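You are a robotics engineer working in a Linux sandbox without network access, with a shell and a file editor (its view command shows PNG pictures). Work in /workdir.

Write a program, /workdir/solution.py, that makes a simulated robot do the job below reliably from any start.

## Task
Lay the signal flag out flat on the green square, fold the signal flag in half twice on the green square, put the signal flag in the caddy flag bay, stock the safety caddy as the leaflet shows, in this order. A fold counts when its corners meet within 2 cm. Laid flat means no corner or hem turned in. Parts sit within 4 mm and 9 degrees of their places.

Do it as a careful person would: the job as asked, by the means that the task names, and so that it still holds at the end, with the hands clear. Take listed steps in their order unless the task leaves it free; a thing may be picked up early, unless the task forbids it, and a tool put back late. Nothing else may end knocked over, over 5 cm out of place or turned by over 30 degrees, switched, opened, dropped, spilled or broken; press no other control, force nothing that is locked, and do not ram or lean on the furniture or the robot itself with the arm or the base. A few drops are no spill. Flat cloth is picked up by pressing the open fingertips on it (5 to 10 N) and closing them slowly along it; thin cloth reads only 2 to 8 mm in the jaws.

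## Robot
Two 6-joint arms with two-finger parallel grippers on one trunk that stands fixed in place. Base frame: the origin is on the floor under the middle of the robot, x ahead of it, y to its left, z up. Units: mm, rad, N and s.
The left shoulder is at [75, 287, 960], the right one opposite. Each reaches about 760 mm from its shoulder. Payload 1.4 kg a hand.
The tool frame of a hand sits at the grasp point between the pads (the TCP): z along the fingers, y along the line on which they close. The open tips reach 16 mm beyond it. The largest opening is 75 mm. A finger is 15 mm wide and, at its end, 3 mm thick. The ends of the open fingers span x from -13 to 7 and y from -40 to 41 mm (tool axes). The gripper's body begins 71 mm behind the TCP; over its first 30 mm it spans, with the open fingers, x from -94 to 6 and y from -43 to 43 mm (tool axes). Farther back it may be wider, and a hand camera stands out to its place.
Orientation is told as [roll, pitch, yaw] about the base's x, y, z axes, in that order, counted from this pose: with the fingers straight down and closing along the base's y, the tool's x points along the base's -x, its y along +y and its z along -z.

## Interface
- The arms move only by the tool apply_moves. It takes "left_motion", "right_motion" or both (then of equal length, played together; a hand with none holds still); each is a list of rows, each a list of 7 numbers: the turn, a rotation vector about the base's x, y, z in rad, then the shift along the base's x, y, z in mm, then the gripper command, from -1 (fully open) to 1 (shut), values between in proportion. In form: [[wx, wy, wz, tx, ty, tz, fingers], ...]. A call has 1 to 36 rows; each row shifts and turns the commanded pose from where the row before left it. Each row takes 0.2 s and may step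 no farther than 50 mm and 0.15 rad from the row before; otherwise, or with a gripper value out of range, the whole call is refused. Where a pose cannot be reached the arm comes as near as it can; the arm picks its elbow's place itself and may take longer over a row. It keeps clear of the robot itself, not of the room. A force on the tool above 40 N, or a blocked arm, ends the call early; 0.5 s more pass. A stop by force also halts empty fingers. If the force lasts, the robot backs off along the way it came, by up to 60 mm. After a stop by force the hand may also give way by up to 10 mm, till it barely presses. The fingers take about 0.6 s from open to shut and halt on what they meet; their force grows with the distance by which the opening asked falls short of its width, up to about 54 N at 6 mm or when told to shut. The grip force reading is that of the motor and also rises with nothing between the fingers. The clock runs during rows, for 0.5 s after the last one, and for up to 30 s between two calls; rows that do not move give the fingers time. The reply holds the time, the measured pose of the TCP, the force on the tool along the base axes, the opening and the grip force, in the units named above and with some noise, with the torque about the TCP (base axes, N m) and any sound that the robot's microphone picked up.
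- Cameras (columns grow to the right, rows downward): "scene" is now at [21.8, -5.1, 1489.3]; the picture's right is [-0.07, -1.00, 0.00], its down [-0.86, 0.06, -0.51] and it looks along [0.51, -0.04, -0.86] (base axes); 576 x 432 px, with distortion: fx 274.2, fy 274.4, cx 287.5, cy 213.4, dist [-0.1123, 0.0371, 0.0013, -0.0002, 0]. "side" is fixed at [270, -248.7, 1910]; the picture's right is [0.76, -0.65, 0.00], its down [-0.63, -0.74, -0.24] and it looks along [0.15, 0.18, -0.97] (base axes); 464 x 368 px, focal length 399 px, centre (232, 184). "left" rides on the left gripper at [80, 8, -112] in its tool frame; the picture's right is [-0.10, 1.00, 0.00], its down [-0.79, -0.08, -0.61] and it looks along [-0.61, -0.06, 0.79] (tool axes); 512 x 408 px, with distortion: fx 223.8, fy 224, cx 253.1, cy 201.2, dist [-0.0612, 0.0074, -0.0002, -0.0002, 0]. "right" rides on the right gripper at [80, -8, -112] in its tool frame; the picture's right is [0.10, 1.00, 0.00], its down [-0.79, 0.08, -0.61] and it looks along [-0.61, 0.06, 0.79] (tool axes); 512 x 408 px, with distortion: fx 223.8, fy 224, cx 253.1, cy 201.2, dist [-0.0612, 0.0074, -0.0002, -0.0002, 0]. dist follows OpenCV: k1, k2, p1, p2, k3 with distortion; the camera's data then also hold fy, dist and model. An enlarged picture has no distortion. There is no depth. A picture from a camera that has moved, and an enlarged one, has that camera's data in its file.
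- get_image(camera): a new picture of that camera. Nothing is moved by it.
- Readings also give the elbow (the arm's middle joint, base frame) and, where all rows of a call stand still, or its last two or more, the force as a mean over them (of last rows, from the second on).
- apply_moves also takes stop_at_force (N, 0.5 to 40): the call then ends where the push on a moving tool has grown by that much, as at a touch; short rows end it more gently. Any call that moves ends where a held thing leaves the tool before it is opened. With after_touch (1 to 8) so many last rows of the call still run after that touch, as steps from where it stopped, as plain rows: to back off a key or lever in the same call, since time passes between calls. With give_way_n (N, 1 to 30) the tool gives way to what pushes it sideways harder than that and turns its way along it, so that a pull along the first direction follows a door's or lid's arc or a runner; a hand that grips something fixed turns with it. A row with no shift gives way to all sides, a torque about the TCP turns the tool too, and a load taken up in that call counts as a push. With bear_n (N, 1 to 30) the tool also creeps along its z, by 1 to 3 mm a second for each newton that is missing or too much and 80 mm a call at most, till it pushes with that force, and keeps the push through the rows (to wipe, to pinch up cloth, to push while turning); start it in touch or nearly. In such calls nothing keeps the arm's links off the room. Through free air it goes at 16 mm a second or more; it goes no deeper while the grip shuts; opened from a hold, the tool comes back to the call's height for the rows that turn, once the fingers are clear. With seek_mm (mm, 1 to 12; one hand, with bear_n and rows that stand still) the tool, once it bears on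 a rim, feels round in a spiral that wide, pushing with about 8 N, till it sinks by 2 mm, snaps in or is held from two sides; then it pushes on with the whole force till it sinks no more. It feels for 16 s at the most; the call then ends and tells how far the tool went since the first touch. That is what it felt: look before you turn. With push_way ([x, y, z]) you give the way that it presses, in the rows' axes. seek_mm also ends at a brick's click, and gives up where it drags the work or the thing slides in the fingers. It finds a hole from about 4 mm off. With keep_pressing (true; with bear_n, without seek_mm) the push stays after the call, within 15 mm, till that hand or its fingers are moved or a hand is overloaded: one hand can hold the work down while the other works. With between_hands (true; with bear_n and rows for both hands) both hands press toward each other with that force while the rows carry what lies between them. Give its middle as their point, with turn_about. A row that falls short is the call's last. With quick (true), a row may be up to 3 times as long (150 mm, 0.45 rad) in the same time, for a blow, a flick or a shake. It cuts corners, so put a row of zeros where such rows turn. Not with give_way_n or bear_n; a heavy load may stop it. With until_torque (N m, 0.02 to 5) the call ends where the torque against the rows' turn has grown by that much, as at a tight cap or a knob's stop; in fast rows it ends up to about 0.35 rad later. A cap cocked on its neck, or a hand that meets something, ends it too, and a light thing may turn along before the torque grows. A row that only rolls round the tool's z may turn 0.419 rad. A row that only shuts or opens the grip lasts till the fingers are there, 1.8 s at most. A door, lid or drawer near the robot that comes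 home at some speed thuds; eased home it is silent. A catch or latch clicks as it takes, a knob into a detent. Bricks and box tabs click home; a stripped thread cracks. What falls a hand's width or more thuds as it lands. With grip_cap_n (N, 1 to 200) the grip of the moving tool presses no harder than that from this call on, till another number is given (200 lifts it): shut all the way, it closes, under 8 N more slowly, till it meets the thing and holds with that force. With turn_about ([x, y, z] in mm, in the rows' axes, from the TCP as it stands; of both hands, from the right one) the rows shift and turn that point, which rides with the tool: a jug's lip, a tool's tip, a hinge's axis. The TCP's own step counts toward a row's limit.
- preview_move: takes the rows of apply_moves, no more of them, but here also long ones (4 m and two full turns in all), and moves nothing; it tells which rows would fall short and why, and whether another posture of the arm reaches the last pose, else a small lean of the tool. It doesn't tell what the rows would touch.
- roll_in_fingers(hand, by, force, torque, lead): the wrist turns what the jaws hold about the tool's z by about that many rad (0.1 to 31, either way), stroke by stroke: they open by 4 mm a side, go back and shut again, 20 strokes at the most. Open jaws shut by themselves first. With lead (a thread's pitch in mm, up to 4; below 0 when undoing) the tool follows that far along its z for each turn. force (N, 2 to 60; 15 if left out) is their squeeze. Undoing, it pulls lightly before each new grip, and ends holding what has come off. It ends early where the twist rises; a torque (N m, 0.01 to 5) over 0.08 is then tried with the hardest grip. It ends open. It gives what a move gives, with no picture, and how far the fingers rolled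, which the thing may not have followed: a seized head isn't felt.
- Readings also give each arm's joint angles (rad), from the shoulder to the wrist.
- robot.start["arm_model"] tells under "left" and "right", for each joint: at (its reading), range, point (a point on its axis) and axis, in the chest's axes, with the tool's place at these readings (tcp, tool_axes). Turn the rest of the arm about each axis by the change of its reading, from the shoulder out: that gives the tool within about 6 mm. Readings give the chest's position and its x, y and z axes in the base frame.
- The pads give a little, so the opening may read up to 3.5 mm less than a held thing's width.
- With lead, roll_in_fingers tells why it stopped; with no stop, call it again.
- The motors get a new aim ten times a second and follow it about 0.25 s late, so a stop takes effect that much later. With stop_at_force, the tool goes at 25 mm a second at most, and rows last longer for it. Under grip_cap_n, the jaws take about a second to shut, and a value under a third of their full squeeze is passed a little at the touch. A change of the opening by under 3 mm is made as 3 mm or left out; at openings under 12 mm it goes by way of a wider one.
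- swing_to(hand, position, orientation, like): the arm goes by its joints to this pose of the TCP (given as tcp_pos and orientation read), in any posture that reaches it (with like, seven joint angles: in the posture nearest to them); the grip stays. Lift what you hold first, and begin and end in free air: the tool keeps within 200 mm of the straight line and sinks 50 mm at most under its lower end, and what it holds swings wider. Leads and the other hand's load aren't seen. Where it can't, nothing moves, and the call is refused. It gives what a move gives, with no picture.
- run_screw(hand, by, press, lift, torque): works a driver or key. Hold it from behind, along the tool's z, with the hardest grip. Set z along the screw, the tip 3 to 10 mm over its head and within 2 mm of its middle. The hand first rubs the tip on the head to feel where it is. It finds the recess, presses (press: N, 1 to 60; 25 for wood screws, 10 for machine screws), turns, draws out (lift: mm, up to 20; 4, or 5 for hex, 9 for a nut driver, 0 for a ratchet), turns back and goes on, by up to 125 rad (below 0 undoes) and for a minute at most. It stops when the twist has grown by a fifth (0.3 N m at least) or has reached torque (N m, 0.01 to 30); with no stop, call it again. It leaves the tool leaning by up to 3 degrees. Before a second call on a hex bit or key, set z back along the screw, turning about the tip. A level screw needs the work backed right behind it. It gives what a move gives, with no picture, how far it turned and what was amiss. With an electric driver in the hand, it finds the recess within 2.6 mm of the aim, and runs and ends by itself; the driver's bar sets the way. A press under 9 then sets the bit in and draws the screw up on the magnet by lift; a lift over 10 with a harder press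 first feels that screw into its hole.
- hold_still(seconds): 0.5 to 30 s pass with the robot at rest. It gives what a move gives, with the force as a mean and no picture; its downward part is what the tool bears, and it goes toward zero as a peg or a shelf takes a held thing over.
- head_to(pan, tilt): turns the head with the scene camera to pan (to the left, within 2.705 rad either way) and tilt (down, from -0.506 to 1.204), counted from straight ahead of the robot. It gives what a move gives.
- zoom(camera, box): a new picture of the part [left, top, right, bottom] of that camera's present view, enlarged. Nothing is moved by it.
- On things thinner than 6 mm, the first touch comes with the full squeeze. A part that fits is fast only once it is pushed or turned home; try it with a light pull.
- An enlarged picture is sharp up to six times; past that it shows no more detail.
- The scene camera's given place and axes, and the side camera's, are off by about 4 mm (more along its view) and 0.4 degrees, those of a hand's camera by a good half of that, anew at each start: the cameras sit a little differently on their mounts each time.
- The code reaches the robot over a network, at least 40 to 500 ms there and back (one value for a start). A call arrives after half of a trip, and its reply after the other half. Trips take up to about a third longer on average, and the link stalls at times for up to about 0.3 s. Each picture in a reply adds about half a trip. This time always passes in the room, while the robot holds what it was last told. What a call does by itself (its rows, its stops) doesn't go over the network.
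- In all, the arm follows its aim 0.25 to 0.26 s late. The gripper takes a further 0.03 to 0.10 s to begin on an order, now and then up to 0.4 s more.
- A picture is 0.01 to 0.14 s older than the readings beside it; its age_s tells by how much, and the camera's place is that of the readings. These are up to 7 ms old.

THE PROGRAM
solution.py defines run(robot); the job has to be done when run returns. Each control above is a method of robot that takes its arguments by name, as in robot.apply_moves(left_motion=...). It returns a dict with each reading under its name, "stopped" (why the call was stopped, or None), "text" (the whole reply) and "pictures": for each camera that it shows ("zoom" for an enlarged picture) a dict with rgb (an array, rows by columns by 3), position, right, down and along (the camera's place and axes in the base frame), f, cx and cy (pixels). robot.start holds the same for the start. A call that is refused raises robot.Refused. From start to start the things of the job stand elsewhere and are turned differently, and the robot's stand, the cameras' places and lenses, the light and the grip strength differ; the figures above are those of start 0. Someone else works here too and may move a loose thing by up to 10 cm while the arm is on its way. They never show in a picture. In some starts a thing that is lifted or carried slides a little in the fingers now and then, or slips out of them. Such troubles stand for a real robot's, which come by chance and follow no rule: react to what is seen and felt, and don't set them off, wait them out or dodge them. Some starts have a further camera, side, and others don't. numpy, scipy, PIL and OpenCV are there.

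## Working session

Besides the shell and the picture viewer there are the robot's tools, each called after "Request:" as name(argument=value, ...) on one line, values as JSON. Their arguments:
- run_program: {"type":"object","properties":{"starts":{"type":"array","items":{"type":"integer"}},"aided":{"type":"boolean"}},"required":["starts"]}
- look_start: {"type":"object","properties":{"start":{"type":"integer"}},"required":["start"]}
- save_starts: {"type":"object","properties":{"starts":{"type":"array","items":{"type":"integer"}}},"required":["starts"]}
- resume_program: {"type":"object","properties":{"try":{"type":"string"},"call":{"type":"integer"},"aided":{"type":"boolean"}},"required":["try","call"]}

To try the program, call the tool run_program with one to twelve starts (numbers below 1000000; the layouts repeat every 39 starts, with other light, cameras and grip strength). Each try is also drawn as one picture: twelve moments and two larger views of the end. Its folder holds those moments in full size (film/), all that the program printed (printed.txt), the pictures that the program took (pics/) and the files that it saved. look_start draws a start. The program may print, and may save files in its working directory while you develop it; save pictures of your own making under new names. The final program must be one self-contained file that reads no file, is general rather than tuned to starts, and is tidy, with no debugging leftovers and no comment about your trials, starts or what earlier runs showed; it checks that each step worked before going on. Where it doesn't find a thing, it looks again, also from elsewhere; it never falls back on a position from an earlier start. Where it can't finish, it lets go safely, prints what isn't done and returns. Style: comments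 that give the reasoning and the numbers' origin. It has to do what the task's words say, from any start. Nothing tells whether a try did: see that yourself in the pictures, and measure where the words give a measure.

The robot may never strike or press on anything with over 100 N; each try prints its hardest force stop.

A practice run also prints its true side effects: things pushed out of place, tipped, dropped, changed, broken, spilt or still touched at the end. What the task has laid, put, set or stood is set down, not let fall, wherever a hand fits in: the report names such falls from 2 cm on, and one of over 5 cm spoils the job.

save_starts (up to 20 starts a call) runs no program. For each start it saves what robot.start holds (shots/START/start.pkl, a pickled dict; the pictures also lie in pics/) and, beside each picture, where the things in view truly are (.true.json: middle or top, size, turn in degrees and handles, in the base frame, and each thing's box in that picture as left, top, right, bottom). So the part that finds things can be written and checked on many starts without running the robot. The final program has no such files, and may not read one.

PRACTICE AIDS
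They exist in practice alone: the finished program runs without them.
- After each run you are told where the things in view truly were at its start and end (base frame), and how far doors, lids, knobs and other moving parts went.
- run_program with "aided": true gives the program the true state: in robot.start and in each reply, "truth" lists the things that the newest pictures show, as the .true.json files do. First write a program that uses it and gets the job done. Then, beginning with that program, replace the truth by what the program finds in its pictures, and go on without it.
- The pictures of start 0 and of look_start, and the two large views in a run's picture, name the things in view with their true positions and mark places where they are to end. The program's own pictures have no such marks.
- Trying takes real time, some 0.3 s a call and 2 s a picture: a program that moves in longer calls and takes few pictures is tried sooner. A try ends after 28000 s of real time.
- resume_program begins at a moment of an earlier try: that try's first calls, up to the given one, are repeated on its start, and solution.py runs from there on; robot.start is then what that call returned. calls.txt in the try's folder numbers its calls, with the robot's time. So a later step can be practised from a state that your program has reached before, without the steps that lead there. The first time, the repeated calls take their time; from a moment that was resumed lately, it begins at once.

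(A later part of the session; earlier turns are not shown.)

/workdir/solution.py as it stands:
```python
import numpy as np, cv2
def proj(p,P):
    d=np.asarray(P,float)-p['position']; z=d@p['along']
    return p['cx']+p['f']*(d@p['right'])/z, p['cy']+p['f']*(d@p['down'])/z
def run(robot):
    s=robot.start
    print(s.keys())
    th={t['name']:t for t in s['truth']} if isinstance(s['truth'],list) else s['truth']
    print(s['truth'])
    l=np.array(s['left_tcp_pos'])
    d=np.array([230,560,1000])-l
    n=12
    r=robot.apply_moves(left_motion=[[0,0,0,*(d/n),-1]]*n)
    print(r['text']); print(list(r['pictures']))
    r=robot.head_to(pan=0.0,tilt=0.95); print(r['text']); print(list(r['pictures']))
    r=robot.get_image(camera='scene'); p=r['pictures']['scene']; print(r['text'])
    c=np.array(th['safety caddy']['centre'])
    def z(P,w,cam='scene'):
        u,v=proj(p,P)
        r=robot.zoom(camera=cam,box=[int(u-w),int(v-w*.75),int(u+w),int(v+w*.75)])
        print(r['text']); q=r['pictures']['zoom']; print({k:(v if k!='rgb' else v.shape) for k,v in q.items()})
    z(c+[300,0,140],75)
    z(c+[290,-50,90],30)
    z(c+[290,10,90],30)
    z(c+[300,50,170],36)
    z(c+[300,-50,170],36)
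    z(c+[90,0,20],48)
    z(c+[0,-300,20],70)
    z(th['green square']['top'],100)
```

Request:
run_program(starts=[0], aided=true)

```text
start 0: the program ran to its end; ended at 8 s after 11 calls; force stops 0; side effects: none; picture: runs/003_start0/film.png
truly, at the start (base frame, mm): signal flag middle [485.0, 176.0, 743.0], its own corners [[326.0, 320.0, 740.0], [334.0, 25.0, 740.0], [550.0, 239.0, 741.0], [629.0, 351.0, 740.0]], 74% lying open; green square top [485.0, 215.0, 740.0], turned -90.0 degrees; caddy flag bay top [437.0, -135.0, 744.0], turned -90.0 degrees; signal horn middle [485.0, -342.0, 804.0], turned 43.0 degrees; flashlight middle [572.0, -547.0, 797.0], turned 57.0 degrees; spare plug tube middle [487.0, -420.0, 790.0], turned -137.0 degrees; shear pin tube middle [365.0, -455.0, 775.0], turned -53.0 degrees; large bung middle [425.0, -474.0, 782.0], turned 18.0 degrees; medium bung middle [553.0, -440.0, 776.0], turned -125.0 degrees; small bung middle [420.0, -359.0, 770.0], turned -109.0 degrees; patch tub middle [360.0, -324.0, 778.0], turned -177.0 degrees; safety caddy middle [500.0, -135.0, 760.0], turned -90.0 degrees
truly, at the end (base frame, mm): signal flag middle [485.0, 176.0, 743.0], its own corners [[326.0, 320.0, 740.0], [334.0, 25.0, 740.0], [550.0, 239.0, 741.0], [629.0, 351.0, 740.0]], 74% lying open; green square top [485.0, 215.0, 740.0], turned -90.0 degrees; caddy flag bay top [437.0, -135.0, 744.0], turned -90.0 degrees; signal horn middle [485.0, -342.0, 804.0], turned 43.0 degrees; flashlight middle [572.0, -547.0, 797.0], turned 57.0 degrees; spare plug tube middle [487.0, -420.0, 790.0], turned -137.0 degrees; shear pin tube middle [365.0, -455.0, 775.0], turned -53.0 degrees; large bung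 middle [425.0, -474.0, 782.0], turned 18.0 degrees; medium bung middle [553.0, -440.0, 776.0], turned -125.0 degrees; small bung middle [420.0, -359.0, 770.0], turned -109.0 degrees; patch tub middle [360.0, -324.0, 778.0], turned -177.0 degrees
 27.5,    0. , 1495.5]), 'right': array([-1.e-04, -1.e+00,  0.e+00]), 'down': array([-8.125e-01,  1.000e-04, -5.830e-01]), 'along': array([ 5.830e-01, -1.000e-04, -8.125e-01]), 'f': 995.7, 'cx': 136.4, 'cy': 531.2, 'age_s': 0.036, 'rgb': (435, 576, 3)}
9.26 times; it has an f, cx and cy of its own
{'position': array([  27.5,    0. , 1495.5]), 'right': array([-1.e-04, -1.e+00,  0.e+00]), 'down': array([-8.125e-01,  1.000e-04, -5.830e-01]), 'along': array([ 5.830e-01, -1.000e-04, -8.125e-01]), 'f': 2538.8, 'cx': -198.1, 'cy': 866.2, 'age_s': 0.027, 'rgb': (435, 576, 3)}
9.33 times; it has an f, cx and cy of its own
{'position': array([  27.5,    0. , 1495.5]), 'right': array([-1.e-04, -1.e+00,  0.e+00]), 'down': array([-8.125e-01,  1.000e-04, -5.830e-01]), 'along': array([ 5.830e-01, -1.000e-04, -8.125e-01]), 'f': 2558.1, 'cx': -39.9, 'cy': 869.5, 'age_s': 0.052, 'rgb': (435, 576, 3)}
7.66 times; it has an f, cx and cy of its own
{'position': array([  27.5,    0. , 1495.5]), 'right': array([-1.e-04, -1.e+00,  0.e+00]), 'down': array([-8.125e-01,  1.000e-04, -5.830e-01]), 'along': array([ 5.830e-01, -1.000e-04, -8.125e-01]), 'f': 2099.9, 'cx': 86.9, 'cy': 923.8, 'age_s': 0.044, 'rgb': (435, 576, 3)}
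7.55 times; it has an f, cx and cy of its own
{'position': array([  27.5,    0. , 1495.5]), 'right': array([-1.e-04, -1.e+00,  0.e+00]), 'down': array([-8.125e-01,  1.000e-04, -5.830e-01]), 'along': array([ 5.830e-01, -1.000e-04, -8.125e-01]), 'f': 2070.9, 'cx': -143.6, 'cy': 917.1, 'age_s': 0.035, 'rgb': (435, 576, 3)}
5.91 times; it has an f, cx and cy of its own
{'position': array([  27.5,    0. , 1495.5]), 'right': array([-1.e-04, -1.e+00,  0.e+00]), 'down': array([-8.125e-01,  1.000e-04, -5.830e-01]), 'along': array([ 5.830e-01, -1.000e-04, -8.125e-01]), 'f': 1620.6, 'cx': 44.4, 'cy': 292.5, 'age_s': 0.027, 'rgb': (435, 576, 3)}
3.76 times; it has an f, cx and cy of its own
{'position': array([  27.5,    0. , 1495.5]), 'right': array([-1.e-04, -1.e+00,  0.e+00]), 'down': array([-8.125e-01,  1.000e-04, -5.830e-01]), 'along': array([ 5.830e-01, -1.000e-04, -8.125e-01]), 'f': 1032.0, 'cx': -259.9, 'cy': 177.8, 'age_s': 0.041, 'rgb': (435, 576, 3)}
2.75 times; it has an f, cx and cy of its own
{'position': array([  27.5,    0. , 1495.5]), 'right': array([-1.e-04, -1.e+00,  0.e+00]), 'down': array([-8.125e-01,  1.000e-04, -5.830e-01]), 'along': array([ 5.830e-01, -1.000e-04, -8.125e-01]), 'f': 755.1, 'cx': 484.9, 'cy': 157.9, 'age_s': 0.033, 'rgb': (435, 576, 3)}
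```

```bash
cd /workdir; ls -R runs/003_start0; cat runs/003_start0/calls.txt; cut -c1-400 runs/003_start0/printed.txt | head -70
cat > /tmp/mm.py <<'E'
import sys,cv2,numpy as np
# usage: mm.py out ncols files...
out=sys.argv[1]; n=int(sys.argv[2]); ims=[cv2.imread(f) for f in sys.argv[3:]]
for im,f in zip(ims,sys.argv[3:]): cv2.putText(im,f.split('/')[-1][:-4],(3,14),0,0.5,(255,0,255),1)
h=max(i.shape[0] for i in ims); w=max(i.shape[1] for i in ims)
ims=[cv2.copyMakeBorder(i,0,h-i.shape[0],0,w-i.shape[1],0) for i in ims]
while len(ims)%n: ims.append(np.zeros_like(ims[0]))
cv2.imwrite(out,np.vstack([np.hstack(ims[i:i+n]) for i in range(0,len(ims),n)]))
E
mkdir -p tools; cp /tmp/mm.py tools/; python3 tools/mm.py v/m.png 3 runs/003_start0/pics/*zoom*.png
```

```text
runs/003_start0:
calls.txt
film
film.png
pics
printed.txt
solution.py

runs/003_start0/film:
00_0s.png
01_0s.png
02_0s.png
03_5s.png
04_5s.png
05_5s.png
06_5s.png
07_5s.png
08_5s.png
09_8s.png
10_8s.png
11_8s.png

runs/003_start0/pics:
000_left.json
000_left.png
000_right.json
000_right.png
000_scene.json
000_scene.png
000_side.json
000_side.png
003_scene.json
003_scene.png
004_zoom.json
004_zoom.png
005_zoom.json
005_zoom.png
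006_zoom.json
006_zoom.png
007_zoom.json
007_zoom.png
008_zoom.json
008_zoom.png
009_zoom.json
009_zoom.png
010_zoom.json
010_zoom.png
011_zoom.json
011_zoom.png
1 3.1 s apply_moves
2 4.4 s head_to
3 4.6 s get_image
4 5.0 s zoom
5 5.4 s zoom
6 5.8 s zoom
7 6.2 s zoom
8 6.6 s zoom
9 7.0 s zoom
10 7.4 s zoom
11 7.8 s zoom
dict_keys(['stopped', 'text', 'clock', 'left_tcp_pos', 'left_orientation', 'left_wrist_force', 'left_ft_torque', 'left_finger_gap', 'left_grip_force', 'left_joint angles', 'left_elbow', 'right_tcp_pos', 'right_orientation', 'right_wrist_force', 'right_ft_torque', 'right_finger_gap', 'right_grip_force', 'right_joint angles', 'right_elbow', 'chest position', 'chest axes', 'head pan, tilt', 'truth', 
[{'name': 'signal flag', 'centre': [485.0, 176.0, 743.0], 'corners': [[355.0, 7.0, 756.0], [647.0, 133.0, 755.0], [629.0, 351.0, 740.0], [326.0, 320.0, 740.0]], 'top_z': 769.0, 'own_corners': [[326.0, 320.0, 740.0], [334.0, 25.0, 740.0], [550.0, 239.0, 741.0], [629.0, 351.0, 740.0]], 'lies_open': 0.74}, {'name': 'green square', 'top': [485.0, 215.0, 740.0], 'size': [440.0, 360.0], 'yaw': -90.0}, {
clock: 3.1
left_tcp_pos: [228.2, 559.4, 1001.5]
left_orientation: [0.009, 0.009, 0.012]
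left_wrist_force: [-1.4, -1.4, -0.7]
left_ft_torque: [-0.03, 0.01, 0.03]
left_finger_gap: 75.0
left_grip_force: 0.1
left_joint angles: [-0.88, 0.248, 0.0, 1.463, 1.431, 1.585, -0.867]
left_elbow: [114.0, 364.9, 1216.0]
right_tcp_pos: [234.6, -490.1, 1017.2]
right_orientation: [-0.012, -0.002, -0.011]
right_wrist_force: [0.2, 0.1, -0.3]
right_ft_torque: [-0.02, 0.01, -0.02]
right_finger_gap: 75.0
right_grip_force: 0.0
right_joint angles: [-0.712, 0.068, 0.0, 1.607, 1.457, 1.578, -0.702]
right_elbow: [89.2, -324.9, 1223.0]
left joints allow a turn about the tool's z of: [1.047, -3.142]
chest position: [0.1, -0.0, 960.0]
chest axes: [[1.0, 0.0, 0.0], [0.0, 1.0, 0.0], [0.0, 0.0, 1.0]]
head pan, tilt: [-0.075, 1.035]
[]
clock: 4.4
left_tcp_pos: [227.9, 561.2, 1001.7]
left_orientation: [0.009, 0.01, -0.002]
left_wrist_force: [-1.8, -0.9, -1.7]
left_ft_torque: [0.04, 0.03, 0.03]
left_finger_gap: 75.0
left_grip_force: 0.1
left_joint angles: [-0.883, 0.251, 0.0, 1.457, 1.433, 1.585, -0.885]
left_elbow: [114.0, 366.0, 1216.0]
right_tcp_pos: [234.5, -490.2, 1017.2]
right_orientation: [-0.012, -0.002, -0.011]
right_wrist_force: [-0.2, -0.2, 0.9]
right_ft_torque: [0.05, -0.03, 0.04]
right_finger_gap: 75.0
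right_grip_force: 0.0
right_joint angles: [-0.712, 0.068, 0.0, 1.607, 1.457, 1.578, -0.702]
right_elbow: [89.2, -324.9, 1223.0]
chest position: [0.1, -0.0, 960.0]
chest axes: [[1.0, 0.0, 0.0], [0.0, 1.0, 0.0], [0.0, 0.0, 1.0]]
head pan, tilt: [0.0, 0.948]
[]
taken
3.63 times; it has an f, cx and cy of its own
{'position': array([  27.5,    0. , 1495.5]), 'right': array([-1.e-04, -1.e+00,  0.e+00]), 'down': array([-8.125e-01,  1.000e-04, -5.830e-01]), 'along': array([ 5.830e-01, -1.000e-04, -8.125e-01]), 'f': 995.7, 'cx': 136.4, 'cy': 531.2, 'age_s': 0.036, 'rgb': (435, 576, 3)}
9.26 times; it has an f, cx and cy of its own
{'position': array([  27.5,    0. , 1495.5]), 'right': array([-1.e-04, -1.e+00,  0.e+00]), 'down': array([-8.125e-01,  1.000e-04, -5.830e-01]), 'along': array([ 5.830e-01, -1.000e-04, -8.125e-01]), 'f': 2538.8, 'cx': -198.1, 'cy': 866.2, 'age_s': 0.027, 'rgb': (435, 576, 3)}
9.33 times; it has an f, cx and cy of its own
{'position': array([  27.5,    0. , 1495.5]), 'right': array([-1.e-04, -1.e+00,  0.e+00]), 'down': array([-8.125e-01,  1.000e-04, -5.830e-01]), 'along': array([ 5.830e-01, -1.000e-04, -8.125e-01]), 'f': 2558.1, 'cx': -39.9, 'cy': 869.5, 'age_s': 0.052, 'rgb': (435, 576, 3)}
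7.66 times; it has an f, cx and cy of its own
{'position': array([  27.5,    0. , 1495.5]), 'right': array([-1.e-04, -1.e+00,  0.e+00]), 'down': array([-8.125e-01,  1.000e-04, -5.830e-01]), 'along': array([ 5.830e-01, -1.000e-04, -8.125e-01]), 'f': 2099.9, 'cx': 86.9, 'cy': 923.8, 'age_s': 0.044, 'rgb': (435, 576, 3)}
7.55 times; it has an f, cx and cy of its own
{'position': array([  27.5,    0. , 1495.5]), 'right': array([-1.e-04, -1.e+00,  0.e+00]), 'down': array([-8.125e-01,  1.000e-04, -5.830e-01]), 'along': array([ 5.830e-01, -1.000e-04, -8.125e-01]), 'f': 2070.9, 'cx': -143.6, 'cy': 917.1, 'age_s': 0.035, 'rgb': (435, 576, 3)}
5.91 times; it has an f, cx and cy of its own
{'position': array([  27.5,    0. , 1495.5]), 'right': array([-1.e-04, -1.e+00,  0.e+00]), 'down': array([-8.125e-01,  1.000e-04, -5.830e-01]), 'along': array([ 5.830e-01, -1.000e-04, -8.125e-01]), 'f': 1620.6, 'cx': 44.4, 'cy': 292.5, 'age_s': 0.027, 'rgb': (435, 576, 3)}
3.76 times; it has an f, cx and cy of its own
{'position': array([  27.5,    0. , 1495.5]), 'right': array([-1.e-04, -1.e+00,  0.e+00]), 'down': array([-8.125e-01,  1.000e-04, -5.830e-01]), 'along': array([ 5.830e-01, -1.000e-04, -8.125e-01]), 'f': 1032.0, 'cx': -259.9, 'cy': 177.8, 'age_s': 0.041, 'rgb': (435, 576, 3)}
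2.75 times; it has an f, cx and cy of its own
{'position': array([  27.5,    0. , 1495.5]), 'right': array([-1.e-04, -1.e+00,  0.e+00]), 'down': array([-8.125e-01,  1.000e-04, -5.830e-01]), 'along': array([ 5.830e-01, -1.000e-04, -8.125e-01]), 'f': 755.1, 'cx': 484.9, 'cy': 157.9, 'age_s': 0.033, 'rgb': (435, 576, 3)}
```

View /workdir/v/m.png

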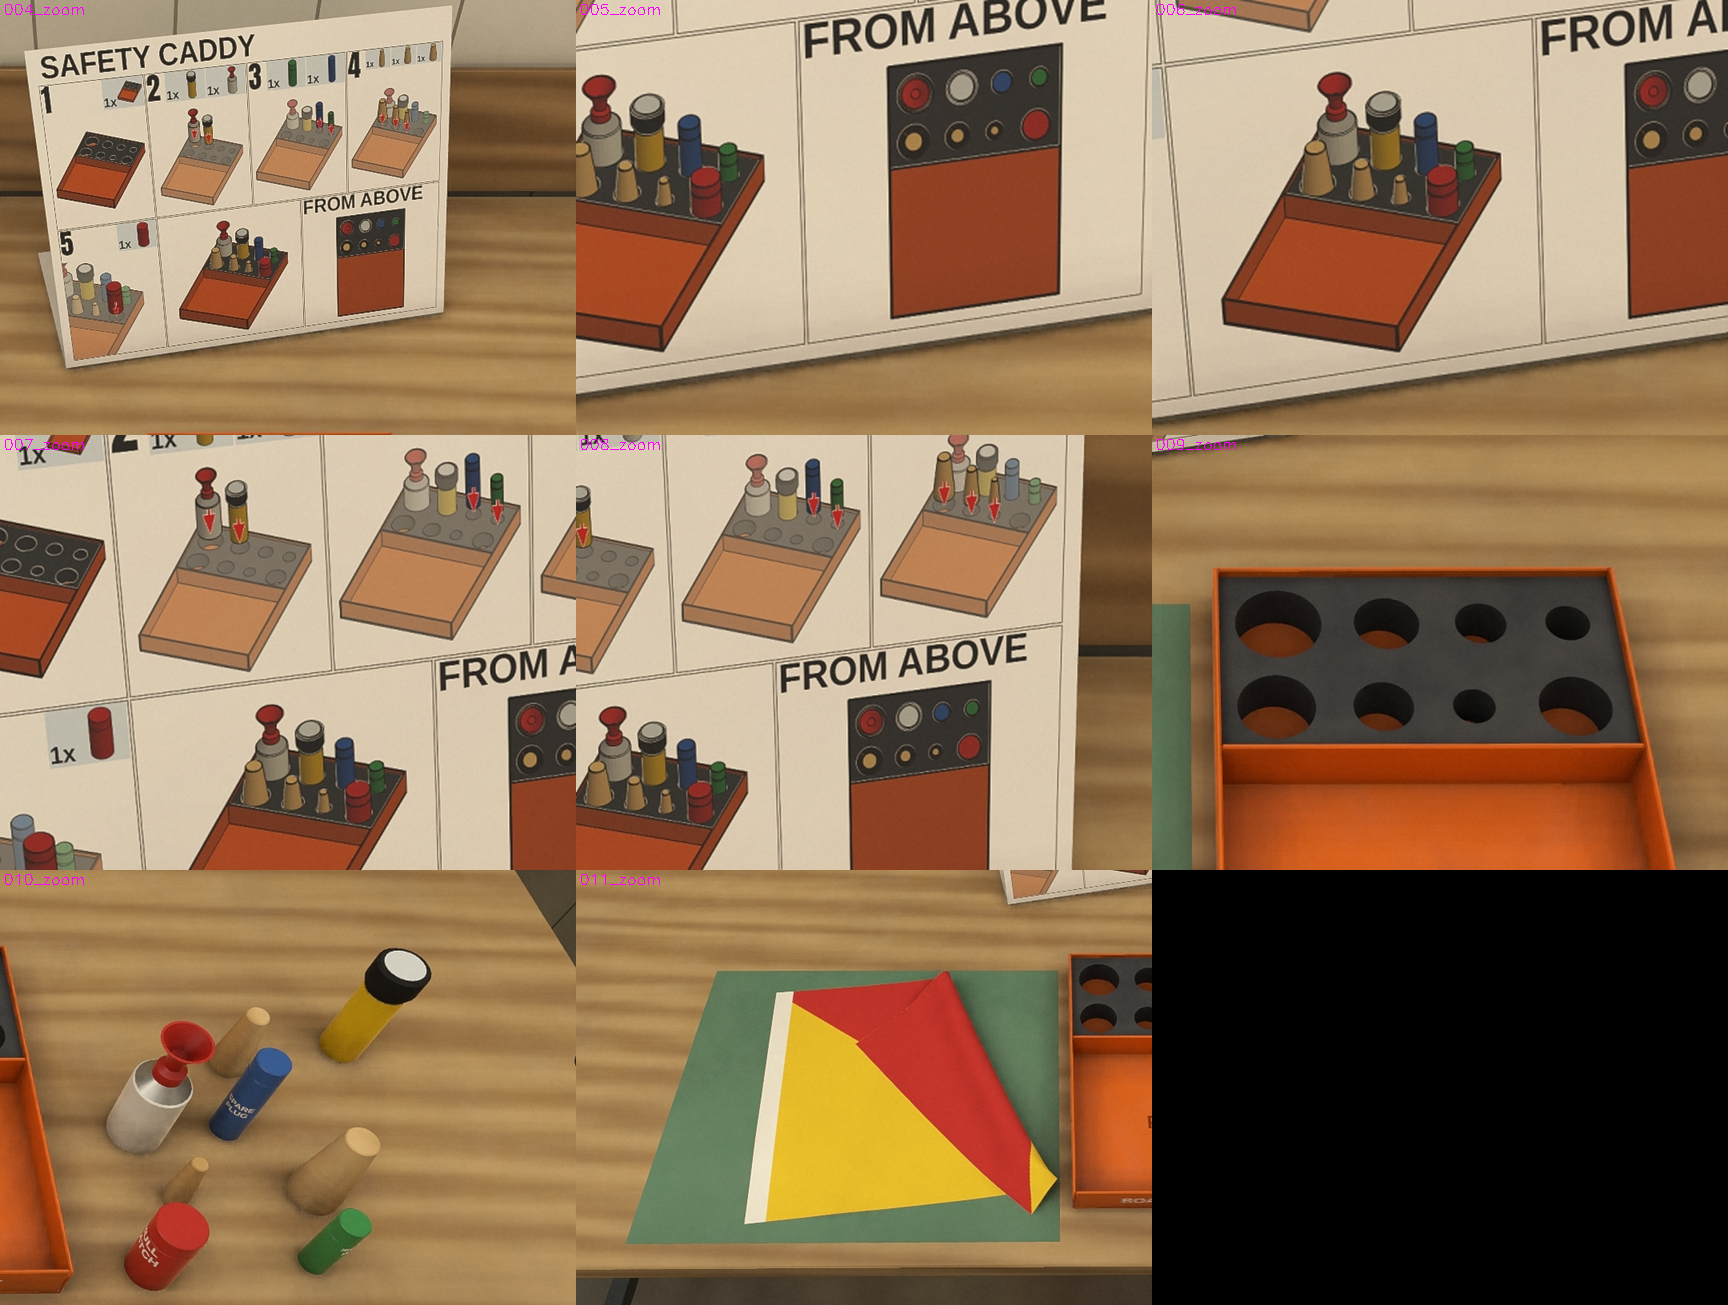

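```bash
cd /workdir; cat > /tmp/k.py <<'E'
import pickle,numpy as np
from scipy.spatial.transform import Rotation as Rot
np.set_printoptions(precision=3,suppress=True)
for s in (0,8,22):
  d=pickle.load(open(f'shots/{s}/start.pkl','rb'))
  for h in ('left','right'):
    m=d['arm_model'][h]
    P=np.array(m['point']);A=np.array(m['axis']);tcp=np.array(m['tcp']);R=np.array(m['tool_axes']).T
    q=np.array([0,0,0,np.pi/2,np.pi/2,np.pi/2,0])
    for i in range(7):
        if i==2: continue
        r=Rot.from_rotvec(A[i]/np.linalg.norm(A[i])*(q[i]-m['at'][i])).as_matrix()
        P[i+1:]=(P[i+1:]-P[i])@r.T+P[i];A[i+1:]=A[i+1:]@r.T;tcp=r@(tcp-P[i])+P[i];R=r@R
    print(s,h);print(np.hstack([P,A]),tcp,R.ravel())
E
python3 /tmp/k.py
```

```text
0 left
[[ 60.    300.    -40.9     0.      0.     -1.   ]
 [ 80.032 299.993   0.      0.      1.      0.   ]
 [ 80.032 299.993   0.      0.      0.      0.   ]
 [ 80.049 299.941 263.956   0.      1.      0.   ]
 [325.005 299.999 323.998   0.      1.      0.   ]
 [364.498 299.963 250.058   1.     -0.      0.   ]
 [325.011 300.008 214.695  -0.      0.      1.   ]] [281.    299.953  83.654] [-1.  0.  0.  0.  1. -0. -0. -0. -1.]
0 right
[[  60.    -300.     -40.9      0.       0.       1.   ]
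 [  80.066 -299.985    0.       0.       1.       0.   ]
 [  80.066 -299.985    0.       0.       0.       0.   ]
 [  80.001 -299.943  264.001    0.       1.      -0.   ]
 [ 324.929 -299.998  323.987    0.       1.      -0.   ]
 [ 364.496 -300.044  250.046   -1.       0.      -0.   ]
 [ 325.037 -300.022  214.682    0.      -0.      -1.   ]] [ 281.03  -299.99    83.747] [-1.  0.  0.  0.  1. -0. -0. -0. -1.]
8 left
[[ 60.    300.    -40.9     0.      0.     -1.   ]
 [ 79.981 300.      0.      0.      1.      0.   ]
 [ 79.981 300.      0.      0.      0.      0.   ]
 [ 80.062 299.955 264.004   0.      1.     -0.   ]
 [325.04  299.936 324.048   0.      1.     -0.   ]
 [364.53  299.955 250.072   1.     -0.     -0.   ]
 [324.974 299.98  214.743  -0.      0.      1.   ]] [280.951 299.97   83.713] [-1.  0.  0.  0.  1. -0. -0.  0. -1.]
8 right
[[  60.    -300.     -40.9      0.       0.       1.   ]
 [  80.019 -299.969    0.      -0.       1.       0.   ]
 [  80.019 -299.969    0.       0.       0.       0.   ]
 [  80.004 -299.927  264.041   -0.       1.       0.   ]
 [ 324.981 -299.987  324.058   -0.       1.       0.   ]
 [ 364.467 -300.012  249.987   -1.      -0.      -0.   ]
 [ 324.968 -299.952  214.754    0.      -0.      -1.   ]] [ 281.028 -299.955   83.665] [-1. -0.  0. -0.  1. -0. -0. -0. -1.]
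22 left
[[ 60.    300.    -40.9     0.      0.     -1.   ]
 [ 79.98  299.976   0.      0.      1.      0.   ]
 [ 79.98  299.976   0.      0.      0.      0.   ]
 [ 79.946 299.983 263.998   0.      1.      0.   ]
 [325.053 299.965 323.966   0.      1.      0.   ]
 [364.432 299.978 249.996   1.     -0.     -0.   ]
 [325.01  299.949 214.663   0.     -0.      1.   ]] [281.029 300.002  83.756] [-1.  0. -0.  0.  1.  0.  0.  0. -1.]
22 right
[[  60.    -300.     -40.9      0.       0.       1.   ]
 [  80.048 -299.953    0.       0.       1.       0.   ]
 [  80.048 -299.953    0.       0.       0.       0.   ]
 [  79.981 -299.987  264.021    0.       1.      -0.   ]
 [ 325.012 -299.953  324.054    0.       1.      -0.   ]
 [ 364.478 -299.963  250.036   -1.       0.      -0.   ]
 [ 324.98  -300.022  214.752    0.      -0.      -1.   ]] [ 280.996 -299.995   83.777] [-1.  0.  0.  0.  1. -0. -0.  0. -1.]
```

```bash
mkdir -p /workdir/dev; cd /workdir; cat > dev/base.py <<'E'
import math, pickle, time
import numpy as np, cv2
from scipy.spatial.transform import Rotation as Rot
np.set_printoptions(precision=3,suppress=True,linewidth=170)
R0=np.diag([-1.,1.,-1.])
def rv(v): return Rot.from_rotvec(v).as_matrix()
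def lg(R): return Rot.from_matrix(R).as_rotvec()
def ori(o): return Rot.from_euler('xyz',o).as_matrix()@R0
def tool(yaw,tilt=0.,spin=0.):
    return rv([0,0,yaw])@rv([0,-tilt,0])@rv([0,0,spin])@R0
BASE={'left':np.array([60.,300,960]),'right':np.array([60.,-300,960])}
def azim(h,p): return math.atan2(p[1]-BASE[h][1],p[0]-BASE[h][0])
def pose(r,h): return np.array(r[h+'_tcp_pos'],float),ori(r[h+'_orientation'])
def rows_to(p0,Ra,p1,Rb,g,step=40,rstep=.12):
    w=lg(Rb@Ra.T); d=p1-p0
    n=max(1,math.ceil(np.linalg.norm(d)/step),math.ceil(np.linalg.norm(w)/rstep))
    return [[*map(float,w/n),*map(float,d/n),float(g)]]*n
E
cat > dev/e1.py <<'E'
def run(robot):
    S={'r':robot.start}; log=[]
    t0=time.time()
    def show(tag,h,p,R):
        r=S['r']; q,Q=pose(r,h)
        print(tag,'t',r['clock'],'real %.0f'%(time.time()-t0),'dp',q-p,'dR',np.degrees(lg(Q@R.T)),'F',r[h+'_wrist_force'],r['stopped'])
    def go(h,p,R,g=-1):
        p=np.array(p,float)
        rows=rows_to(*pose(S['r'],h),p,R,g)
        S['r']=robot.apply_moves(**{h+'_motion':rows}); show('go',h,p,R)
    def snap(h):
        r=robot.get_image(camera=h); S['r']=r if h+'_tcp_pos' in r else S['r']
        log.append((h,{k:v for k,v in r.items()},dict(S['r'])))
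    p=np.array([230,560,1000.]);R=tool(0.6)
    go('left',p,R)
    for i in range(3):
        S['r']=robot.hold_still(seconds=0.5); show('hold',"left",p,R)
    for i in range(3):
        S['r']=robot.apply_moves(left_motion=[[0,0,0,0,0,0,-1]]); show('zero',"left",p,R)
    for i in range(4):
        S['r']=robot.apply_moves(left_motion=[[0,0,0,1,0,0,-1]]); p=p+[1,0,0]; show('x+1',"left",p,R)
    for i in range(4):
        S['r']=robot.apply_moves(left_motion=[[0,0,0,0,0,-1,-1]]); p=p+[0,0,-1]; show('z-1',"left",p,R)
    for h,L in (('left',[((400,200,960),0,0),((450,100,900),10,0),((500,50,900),25,0),((520,0,950),30,20),((350,50,880),0,40),((350,50,880),0,-30),((300,300,900),0,-50),((550,350,900),25,-50),((620,150,880),40,0),((500,-100,900),35,0),((400,200,960),0,0)]),
                ('right',[((400,-250,980),0,0),((450,-150,900),10,0),((550,-130,900),30,0),((600,-100,900),40,0),((400,-130,880),0,40),((400,-130,880),0,-40),((450,50,900),25,0),((550,-300,960),25,50),((350,-350,960),0,60),((600,-180,860),35,-10),((400,-250,980),0,0)])):
        for p,t,s in L:
            go(h,p,tool(azim(h,p),np.radians(t),np.radians(s)))
            S['r']=robot.hold_still(seconds=1.0); show('hold',h,np.array(p),tool(azim(h,p),np.radians(t),np.radians(s)))
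            snap(h)
        if h=='left': go('left',[230,560,1000.],tool(0.6))
    print(list(log[0][1]))
    pickle.dump(log,open('log.pkl','wb'))
E
cat dev/base.py dev/e1.py > solution.py
```

```text
(no output)
```

Request:
run_program(starts=[0], aided=true)

```text
start 0: the program ran to its end; ended at 115 s after 82 calls; force stops 0; side effects: none; picture: runs/004_start0/film.png
truly, at the start (base frame, mm): signal flag middle [485.0, 176.0, 743.0], its own corners [[326.0, 320.0, 740.0], [334.0, 25.0, 740.0], [550.0, 239.0, 741.0], [629.0, 351.0, 740.0]], 74% lying open; green square top [485.0, 215.0, 740.0], turned -90.0 degrees; caddy flag bay top [437.0, -135.0, 744.0], turned -90.0 degrees; signal horn middle [485.0, -342.0, 804.0], turned 43.0 degrees; flashlight middle [572.0, -547.0, 797.0], turned 57.0 degrees; spare plug tube middle [487.0, -420.0, 790.0], turned -137.0 degrees; shear pin tube middle [365.0, -455.0, 775.0], turned -53.0 degrees; large bung middle [425.0, -474.0, 782.0], turned 18.0 degrees; medium bung middle [553.0, -440.0, 776.0], turned -125.0 degrees; small bung middle [420.0, -359.0, 770.0], turned -109.0 degrees; patch tub middle [360.0, -324.0, 778.0], turned -177.0 degrees; safety caddy middle [500.0, -135.0, 760.0], turned -90.0 degrees
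truly, at the end (base frame, mm): signal flag middle [485.0, 176.0, 743.0], its own corners [[326.0, 320.0, 740.0], [334.0, 25.0, 740.0], [550.0, 239.0, 741.0], [629.0, 351.0, 740.0]], 74% lying open; green square top [485.0, 215.0, 740.0], turned -90.0 degrees; caddy flag bay top [437.0, -135.0, 744.0], turned -90.0 degrees; signal horn middle [485.0, -342.0, 804.0], turned 43.0 degrees; flashlight middle [572.0, -547.0, 797.0], turned 57.0 degrees; spare plug tube middle [487.0, -420.0, 790.0], turned -137.0 degrees; shear pin tube middle [365.0, -455.0, 775.0], turned -53.0 degrees; large bung middle [425.0, -474.0, 782.0], turned 18.0 degrees; medium bung middle [553.0, -440.0, 776.0], turned -125.0 degrees; small bung middle [420.0, -359.0, 770.0], turned -109.0 degrees; patch tub middle [360.0, -324.0, 778.0], turned -177.0 degrees; safety caddy middle [500.0, -135.0, 760.0], turned -90.0 degrees
4] F [-3.7, 1.2, 0.3] None
go t 57.3 real 36 dp [10.7 -3.9  9.2] dR [-1.82  -2.15   0.344] F [-2.5, 1.6, -0.5] None
hold t 59.1 real 37 dp [ 6.6 -1.5  4.6] dR [-0.783 -1.002  0.228] F [-2.7, 2.5, -0.4] None
go t 62.0 real 39 dp [ 1.9 -0.8 -5.4] dR [-0.047 -0.165  1.092] F [2.6, -0.6, 0.2] None
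hold t 63.8 real 40 dp [-1.6  1.2 -4.8] dR [0.252 0.464 0.919] F [3.2, -1.3, -0.3] None
go t 66.9 real 42 dp [ 0.6  0.7 -0.6] dR [1.08  0.046 0.119] F [-1.1, -1.2, -1.4] None
go t 69.3 real 44 dp [ 1.3  1.6 -0.9] dR [ 0.35  -0.757  1.032] F [-2.5, 0.7, -0.9] None
hold t 71.0 real 45 dp [-0.2  2.3 -0.3] dR [ 0.23  -0.371  0.63 ] F [-1.7, -0.4, 0.1] None
go t 73.0 real 46 dp [-6.4 -3.   2.2] dR [-0.317  1.629 -0.365] F [-3.3, -1.6, -0.1] None
hold t 74.7 real 47 dp [-2.9 -1.8  2. ] dR [-0.211  0.872 -0.335] F [-2.3, 0.0, -0.2] None
go t 76.7 real 49 dp [-3.7 -0.4 -1.6] dR [-0.292  0.845 -0.111] F [-3.6, -0.6, -0.3] None
hold t 78.5 real 50 dp [ 0.3  0.6 -0.1] dR [-0.03   0.087 -0.169] F [-3.2, -1.2, -0.3] None
go t 80.0 real 51 dp [-3.4 -3.7 -3. ] dR [-0.318  0.868 -0.441] F [-3.3, -1.3, -0.9] None
hold t 81.8 real 52 dp [ 0.3 -2.1 -1.1] dR [-0.003  0.007 -0.327] F [-4.1, -2.3, -1.0] None
go t 84.7 real 54 dp [ 3.1  4.4 -1.6] dR [ 1.478 -0.342 -0.958] F [1.6, 0.9, 0.3] None
hold t 86.5 real 55 dp [ 1.7  2.8 -1.5] dR [ 1.165 -0.197 -0.386] F [3.0, 1.7, 0.3] None
go t 90.0 real 58 dp [-0.7 -2.   0.4] dR [-0.048  1.125  2.322] F [2.5, 1.4, -0.4] None
hold t 91.8 real 59 dp [-0.7 -1.3  0.5] dR [-0.036  1.125  1.062] F [0.1, 0.7, 0.2] None
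go t 94.8 real 61 dp [-0.4 -2.5  2.9] dR [-0.01   0.169 -1.579] F [-3.2, -3.4, 0.2] None
hold t 96.6 real 62 dp [ 0.3 -2.2  3.1] dR [ 0.105  0.117 -1.211] F [-2.3, -2.8, -1.3] None
go t 99.7 real 65 dp [4.2 3.2 1.5] dR [ 1.102 -0.907 -0.394] F [-3.2, -0.2, -1.8] None
hold t 101.5 real 66 dp [3.5 1.5 1.5] dR [ 0.696 -0.589  0.351] F [-2.8, -0.2, -0.9] None
go t 103.8 real 68 dp [ 1.1  0.6 -3.8] dR [-0.403 -0.037  0.089] F [1.5, -0.2, 0.6] None
hold t 105.6 real 68 dp [-1.   0.4 -3.2] dR [-0.449  0.446  0.374] F [1.3, 0.2, -0.1] None
go t 108.5 real 71 dp [-7.8 -1.6 -3. ] dR [-0.459  1.092  2.139] F [-3.1, -0.4, -0.7] None
hold t 110.3 real 72 dp [-3.7 -0.5 -1. ] dR [-0.099  0.3    1.044] F [-2.6, -0.6, 0.3] None
go t 112.8 real 74 dp [10.5  3.5 -2.8] dR [ 0.464 -1.73  -1.372] F [1.7, 0.5, -0.3] None
hold t 114.6 real 75 dp [ 5.3  2.3 -1.7] dR [ 0.077 -0.568 -1.376] F [1.4, -0.1, -0.3] None
['stopped', 'text', 'taken', 'truth', 'pictures']
```

```bash
cd /workdir; ls runs; cat runs/004*/printed.txt; ls runs/004*
```

```text
003_start0
004_start0
go t 3.4 real 2 dp [-2.   0.8  0.7] dR [ 0.732 -0.051  0.633] F [-1.6, -2.3, -1.0] None
hold t 4.6 real 2 dp [-2.3  0.1  1. ] dR [0.555 0.105 0.517] F [-1.8, -1.0, -1.7] None
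hold t 5.9 real 3 dp [-2.2  0.1  1. ] dR [0.555 0.105 0.517] F [-1.4, -0.7, -0.6] None
hold t 7.1 real 4 dp [-2.2  0.2  1.1] dR [0.555 0.105 0.517] F [-1.2, -1.2, -1.3] None
zero t 8.1 real 4 dp [-2.3  0.2  0.9] dR [0.522 0.152 0.631] F [-1.1, -0.4, 0.7] None
zero t 9.1 real 5 dp [-2.3  0.2  0.9] dR [0.475 0.119 0.516] F [-0.2, -0.7, 0.3] None
zero t 10.0 real 5 dp [-2.3  0.2  0.9] dR [0.475 0.119 0.516] F [-0.4, -1.1, 0.0] None
x+1 t 11.0 real 5 dp [-1.7  0.5  1. ] dR [0.555 0.104 0.345] F [-2.2, -2.6, -1.4] None
x+1 t 11.9 real 6 dp [-1.5  0.5  1.2] dR [0.522 0.15  0.23 ] F [-2.0, -1.3, -1.7] None
x+1 t 12.9 real 7 dp [-2.1  0.7  1.3] dR [0.522 0.15  0.23 ] F [-1.9, -2.5, -1.4] None
x+1 t 14.0 real 7 dp [-1.9  1.3  1.3] dR [0.523 0.149 0.001] F [-2.1, -1.7, -1.7] None
z-1 t 14.9 real 8 dp [-1.6  0.9  2.3] dR [ 0.555  0.101 -0.114] F [-0.1, 0.7, 1.9] None
z-1 t 15.9 real 8 dp [-1.7  0.8  2.8] dR [ 0.49   0.196 -0.114] F [0.1, 0.2, 0.7] None
z-1 t 16.9 real 9 dp [-2.5 -0.6  2.3] dR [ 0.155  0.383 -0.058] F [0.1, 0.3, 2.0] None
z-1 t 17.8 real 10 dp [-2.3 -0.8  3.2] dR [ 0.122  0.43  -0.058] F [0.2, 0.8, 0.9] None
go t 20.6 real 11 dp [ 4.3  1.6 -1.4] dR [-0.937 -0.737 -0.404] F [-1.6, -0.3, 0.0] None
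hold t 22.3 real 12 dp [ 3.4 -0.1 -1.6] dR [-0.856 -0.462 -0.517] F [-2.8, 1.0, -0.6] None
go t 24.3 real 14 dp [-5.6  2.9  2.2] dR [0.49  1.585 0.29 ] F [-2.6, 1.7, -1.1] None
hold t 26.0 real 15 dp [-3.3  1.4  2.3] dR [0.305 0.972 0.25 ] F [-3.8, 0.4, 0.2] None
go t 27.8 real 17 dp [-3.5  3.4 -1.9] dR [0.322 0.893 0.541] F [0.1, 0.7, 0.7] None
hold t 29.5 real 18 dp [ 0.5  0.9 -1. ] dR [-0.148 -0.158  0.588] F [-1.4, 1.8, 0.2] None
go t 31.3 real 20 dp [ 6.4 -3.1  3.3] dR [-0.102 -2.6   -1.207] F [-3.1, 2.2, -0.6] None
hold t 33.0 real 21 dp [ 2.8 -2.4  1.1] dR [-0.026 -1.504 -0.262] F [-1.2, 0.3, 0.3] None
go t 35.2 real 22 dp [ 2.4  2.6 -5.3] dR [ 0.525  0.506 -0.499] F [2.2, -2.0, 0.1] None
hold t 36.9 real 23 dp [ 1.6  2.3 -5.4] dR [0.523 0.566 0.073] F [2.7, -1.9, -0.1] None
go t 40.3 real 25 dp [-3.8 -1.4  0.4] dR [0.385 0.447 1.895] F [2.8, -2.7, -0.8] None
hold t 42.0 real 26 dp [-3.1 -1.3  0.7] dR [0.408 0.389 0.864] F [2.1, -1.6, 0.2] None
go t 44.6 real 28 dp [ 1.9 -1.8  2.6] dR [ 0.334 -0.393  0.611] F [0.9, 0.2, 0.0] None
hold t 46.4 real 29 dp [ 2.2 -0.7  2.4] dR [ 0.257 -0.308 -0.134] F [2.1, -0.2, 0.2] None
go t 48.9 real 31 dp [-7.  -0.6  0.1] dR [-0.794  0.773 -0.202] F [-3.2, 0.3, -0.4] None
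hold t 50.6 real 32 dp [-4.8 -0.5  0.6] dR [-0.73   0.455 -0.298] F [-4.0, -1.0, -0.8] None
go t 53.0 real 33 dp [-3.9  2.6 -1.4] dR [ 1.565  0.921 -1.807] F [-4.8, 0.4, -0.7] None
hold t 54.8 real 34 dp [-1.4  1.3 -0.4] dR [ 0.835  0.369 -0.634] F [-3.7, 1.2, 0.3] None
go t 57.3 real 36 dp [10.7 -3.9  9.2] dR [-1.82  -2.15   0.344] F [-2.5, 1.6, -0.5] None
hold t 59.1 real 37 dp [ 6.6 -1.5  4.6] dR [-0.783 -1.002  0.228] F [-2.7, 2.5, -0.4] None
go t 62.0 real 39 dp [ 1.9 -0.8 -5.4] dR [-0.047 -0.165  1.092] F [2.6, -0.6, 0.2] None
hold t 63.8 real 40 dp [-1.6  1.2 -4.8] dR [0.252 0.464 0.919] F [3.2, -1.3, -0.3] None
go t 66.9 real 42 dp [ 0.6  0.7 -0.6] dR [1.08  0.046 0.119] F [-1.1, -1.2, -1.4] None
go t 69.3 real 44 dp [ 1.3  1.6 -0.9] dR [ 0.35  -0.757  1.032] F [-2.5, 0.7, -0.9] None
hold t 71.0 real 45 dp [-0.2  2.3 -0.3] dR [ 0.23  -0.371  0.63 ] F [-1.7, -0.4, 0.1] None
go t 73.0 real 46 dp [-6.4 -3.   2.2] dR [-0.317  1.629 -0.365] F [-3.3, -1.6, -0.1] None
hold t 74.7 real 47 dp [-2.9 -1.8  2. ] dR [-0.211  0.872 -0.335] F [-2.3, 0.0, -0.2] None
go t 76.7 real 49 dp [-3.7 -0.4 -1.6] dR [-0.292  0.845 -0.111] F [-3.6, -0.6, -0.3] None
hold t 78.5 real 50 dp [ 0.3  0.6 -0.1] dR [-0.03   0.087 -0.169] F [-3.2, -1.2, -0.3] None
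go t 80.0 real 51 dp [-3.4 -3.7 -3. ] dR [-0.318  0.868 -0.441] F [-3.3, -1.3, -0.9] None
hold t 81.8 real 52 dp [ 0.3 -2.1 -1.1] dR [-0.003  0.007 -0.327] F [-4.1, -2.3, -1.0] None
go t 84.7 real 54 dp [ 3.1  4.4 -1.6] dR [ 1.478 -0.342 -0.958] F [1.6, 0.9, 0.3] None
hold t 86.5 real 55 dp [ 1.7  2.8 -1.5] dR [ 1.165 -0.197 -0.386] F [3.0, 1.7, 0.3] None
go t 90.0 real 58 dp [-0.7 -2.   0.4] dR [-0.048  1.125  2.322] F [2.5, 1.4, -0.4] None
hold t 91.8 real 59 dp [-0.7 -1.3  0.5] dR [-0.036  1.125  1.062] F [0.1, 0.7, 0.2] None
go t 94.8 real 61 dp [-0.4 -2.5  2.9] dR [-0.01   0.169 -1.579] F [-3.2, -3.4, 0.2] None
hold t 96.6 real 62 dp [ 0.3 -2.2  3.1] dR [ 0.105  0.117 -1.211] F [-2.3, -2.8, -1.3] None
go t 99.7 real 65 dp [4.2 3.2 1.5] dR [ 1.102 -0.907 -0.394] F [-3.2, -0.2, -1.8] None
hold t 101.5 real 66 dp [3.5 1.5 1.5] dR [ 0.696 -0.589  0.351] F [-2.8, -0.2, -0.9] None
go t 103.8 real 68 dp [ 1.1  0.6 -3.8] dR [-0.403 -0.037  0.089] F [1.5, -0.2, 0.6] None
hold t 105.6 real 68 dp [-1.   0.4 -3.2] dR [-0.449  0.446  0.374] F [1.3, 0.2, -0.1] None
go t 108.5 real 71 dp [-7.8 -1.6 -3. ] dR [-0.459  1.092  2.139] F [-3.1, -0.4, -0.7] None
hold t 110.3 real 72 dp [-3.7 -0.5 -1. ] dR [-0.099  0.3    1.044] F [-2.6, -0.6, 0.3] None
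go t 112.8 real 74 dp [10.5  3.5 -2.8] dR [ 0.464 -1.73  -1.372] F [1.7, 0.5, -0.3] None
hold t 114.6 real 75 dp [ 5.3  2.3 -1.7] dR [ 0.077 -0.568 -1.376] F [1.4, -0.1, -0.3] None
['stopped', 'text', 'taken', 'truth', 'pictures']
calls.txt
film
film.png
log.pkl
pics
printed.txt
solution.py
```

```bash
cd /workdir; cat > dev/cam0.py <<'E'
import json,cv2,numpy as np
from scipy.spatial.transform import Rotation as Rot
np.set_printoptions(precision=2,suppress=True,linewidth=170)
class Cam:
    def __init__(s,d):
        s.rgb=d['rgb']; s.p=np.array(d['position'],float)
        M=np.array([d['right'],d['down'],d['along']],float).T
        u,_,vt=np.linalg.svd(M); s.R=u@vt
        s.f=d['f']; s.fy=d.get('fy',d['f']); s.cx=d['cx']; s.cy=d['cy']; s.dist=np.array(d.get('dist',[0]*5),float)
    def project(s,P):
        Q=(np.asarray(P,float)-s.p)@s.R
        z=np.maximum(Q[...,2],1e-3); x=Q[...,0]/z;y=Q[...,1]/z
        k1,k2,p1,p2,k3=s.dist; r=x*x+y*y; k=1+r*(k1+r*(k2+r*k3))
        return np.stack([s.f*(x*k+2*p1*x*y+p2*(r+2*x*x))+s.cx,s.fy*(y*k+p1*(r+2*y*y)+2*p2*x*y)+s.cy],-1)
    def ortho(s,x0,x1,y0,y1,z,k):
        X,Y=np.meshgrid(np.arange(x1,x0,-1/k),np.arange(y1,y0,-1/k),indexing='ij')
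        uv=s.project(np.stack([X,Y,X*0+z],-1)).astype(np.float32)
        return cv2.remap(s.rgb,uv[...,0],uv[...,1],cv2.INTER_CUBIC)
def load(path):
    d=json.load(open(path+'.json')); d['rgb']=cv2.imread(path+'.png')[:,:,::-1].copy(); return Cam(d)
def save(f,im): cv2.imwrite(f,im[:,:,::-1])
E
python3 - <<'E'
import sys; sys.path.insert(0,'dev')
from cam0 import *
c=load('runs/003_start0/pics/009_zoom')
im=c.ortho(480,680,-275,5,780,5)
for x in range(480,680,20): cv2.line(im,(0,(680-x)*5),(15,(680-x)*5),(0,255,0)); cv2.putText(im,str(x),(17,(680-x)*5),0,.4,(0,255,0))
for y in range(-275,5,20): cv2.line(im,((5-y)*5,0),((5-y)*5,15),(0,255,0)); cv2.putText(im,str(y),((5-y)*5,28),0,.4,(0,255,0))
save('v/a.png',(255*(im/255.)**.6).astype(np.uint8))
E
python3 tools/mm.py v/m.png 4 $(ls runs/004_start0/pics/*.png | grep -v 000_ | sed -n '1p;3p;4p;5p;8p;9p;12p;13p;14p;15p;16p;21p')
```

```text
(no output)
```

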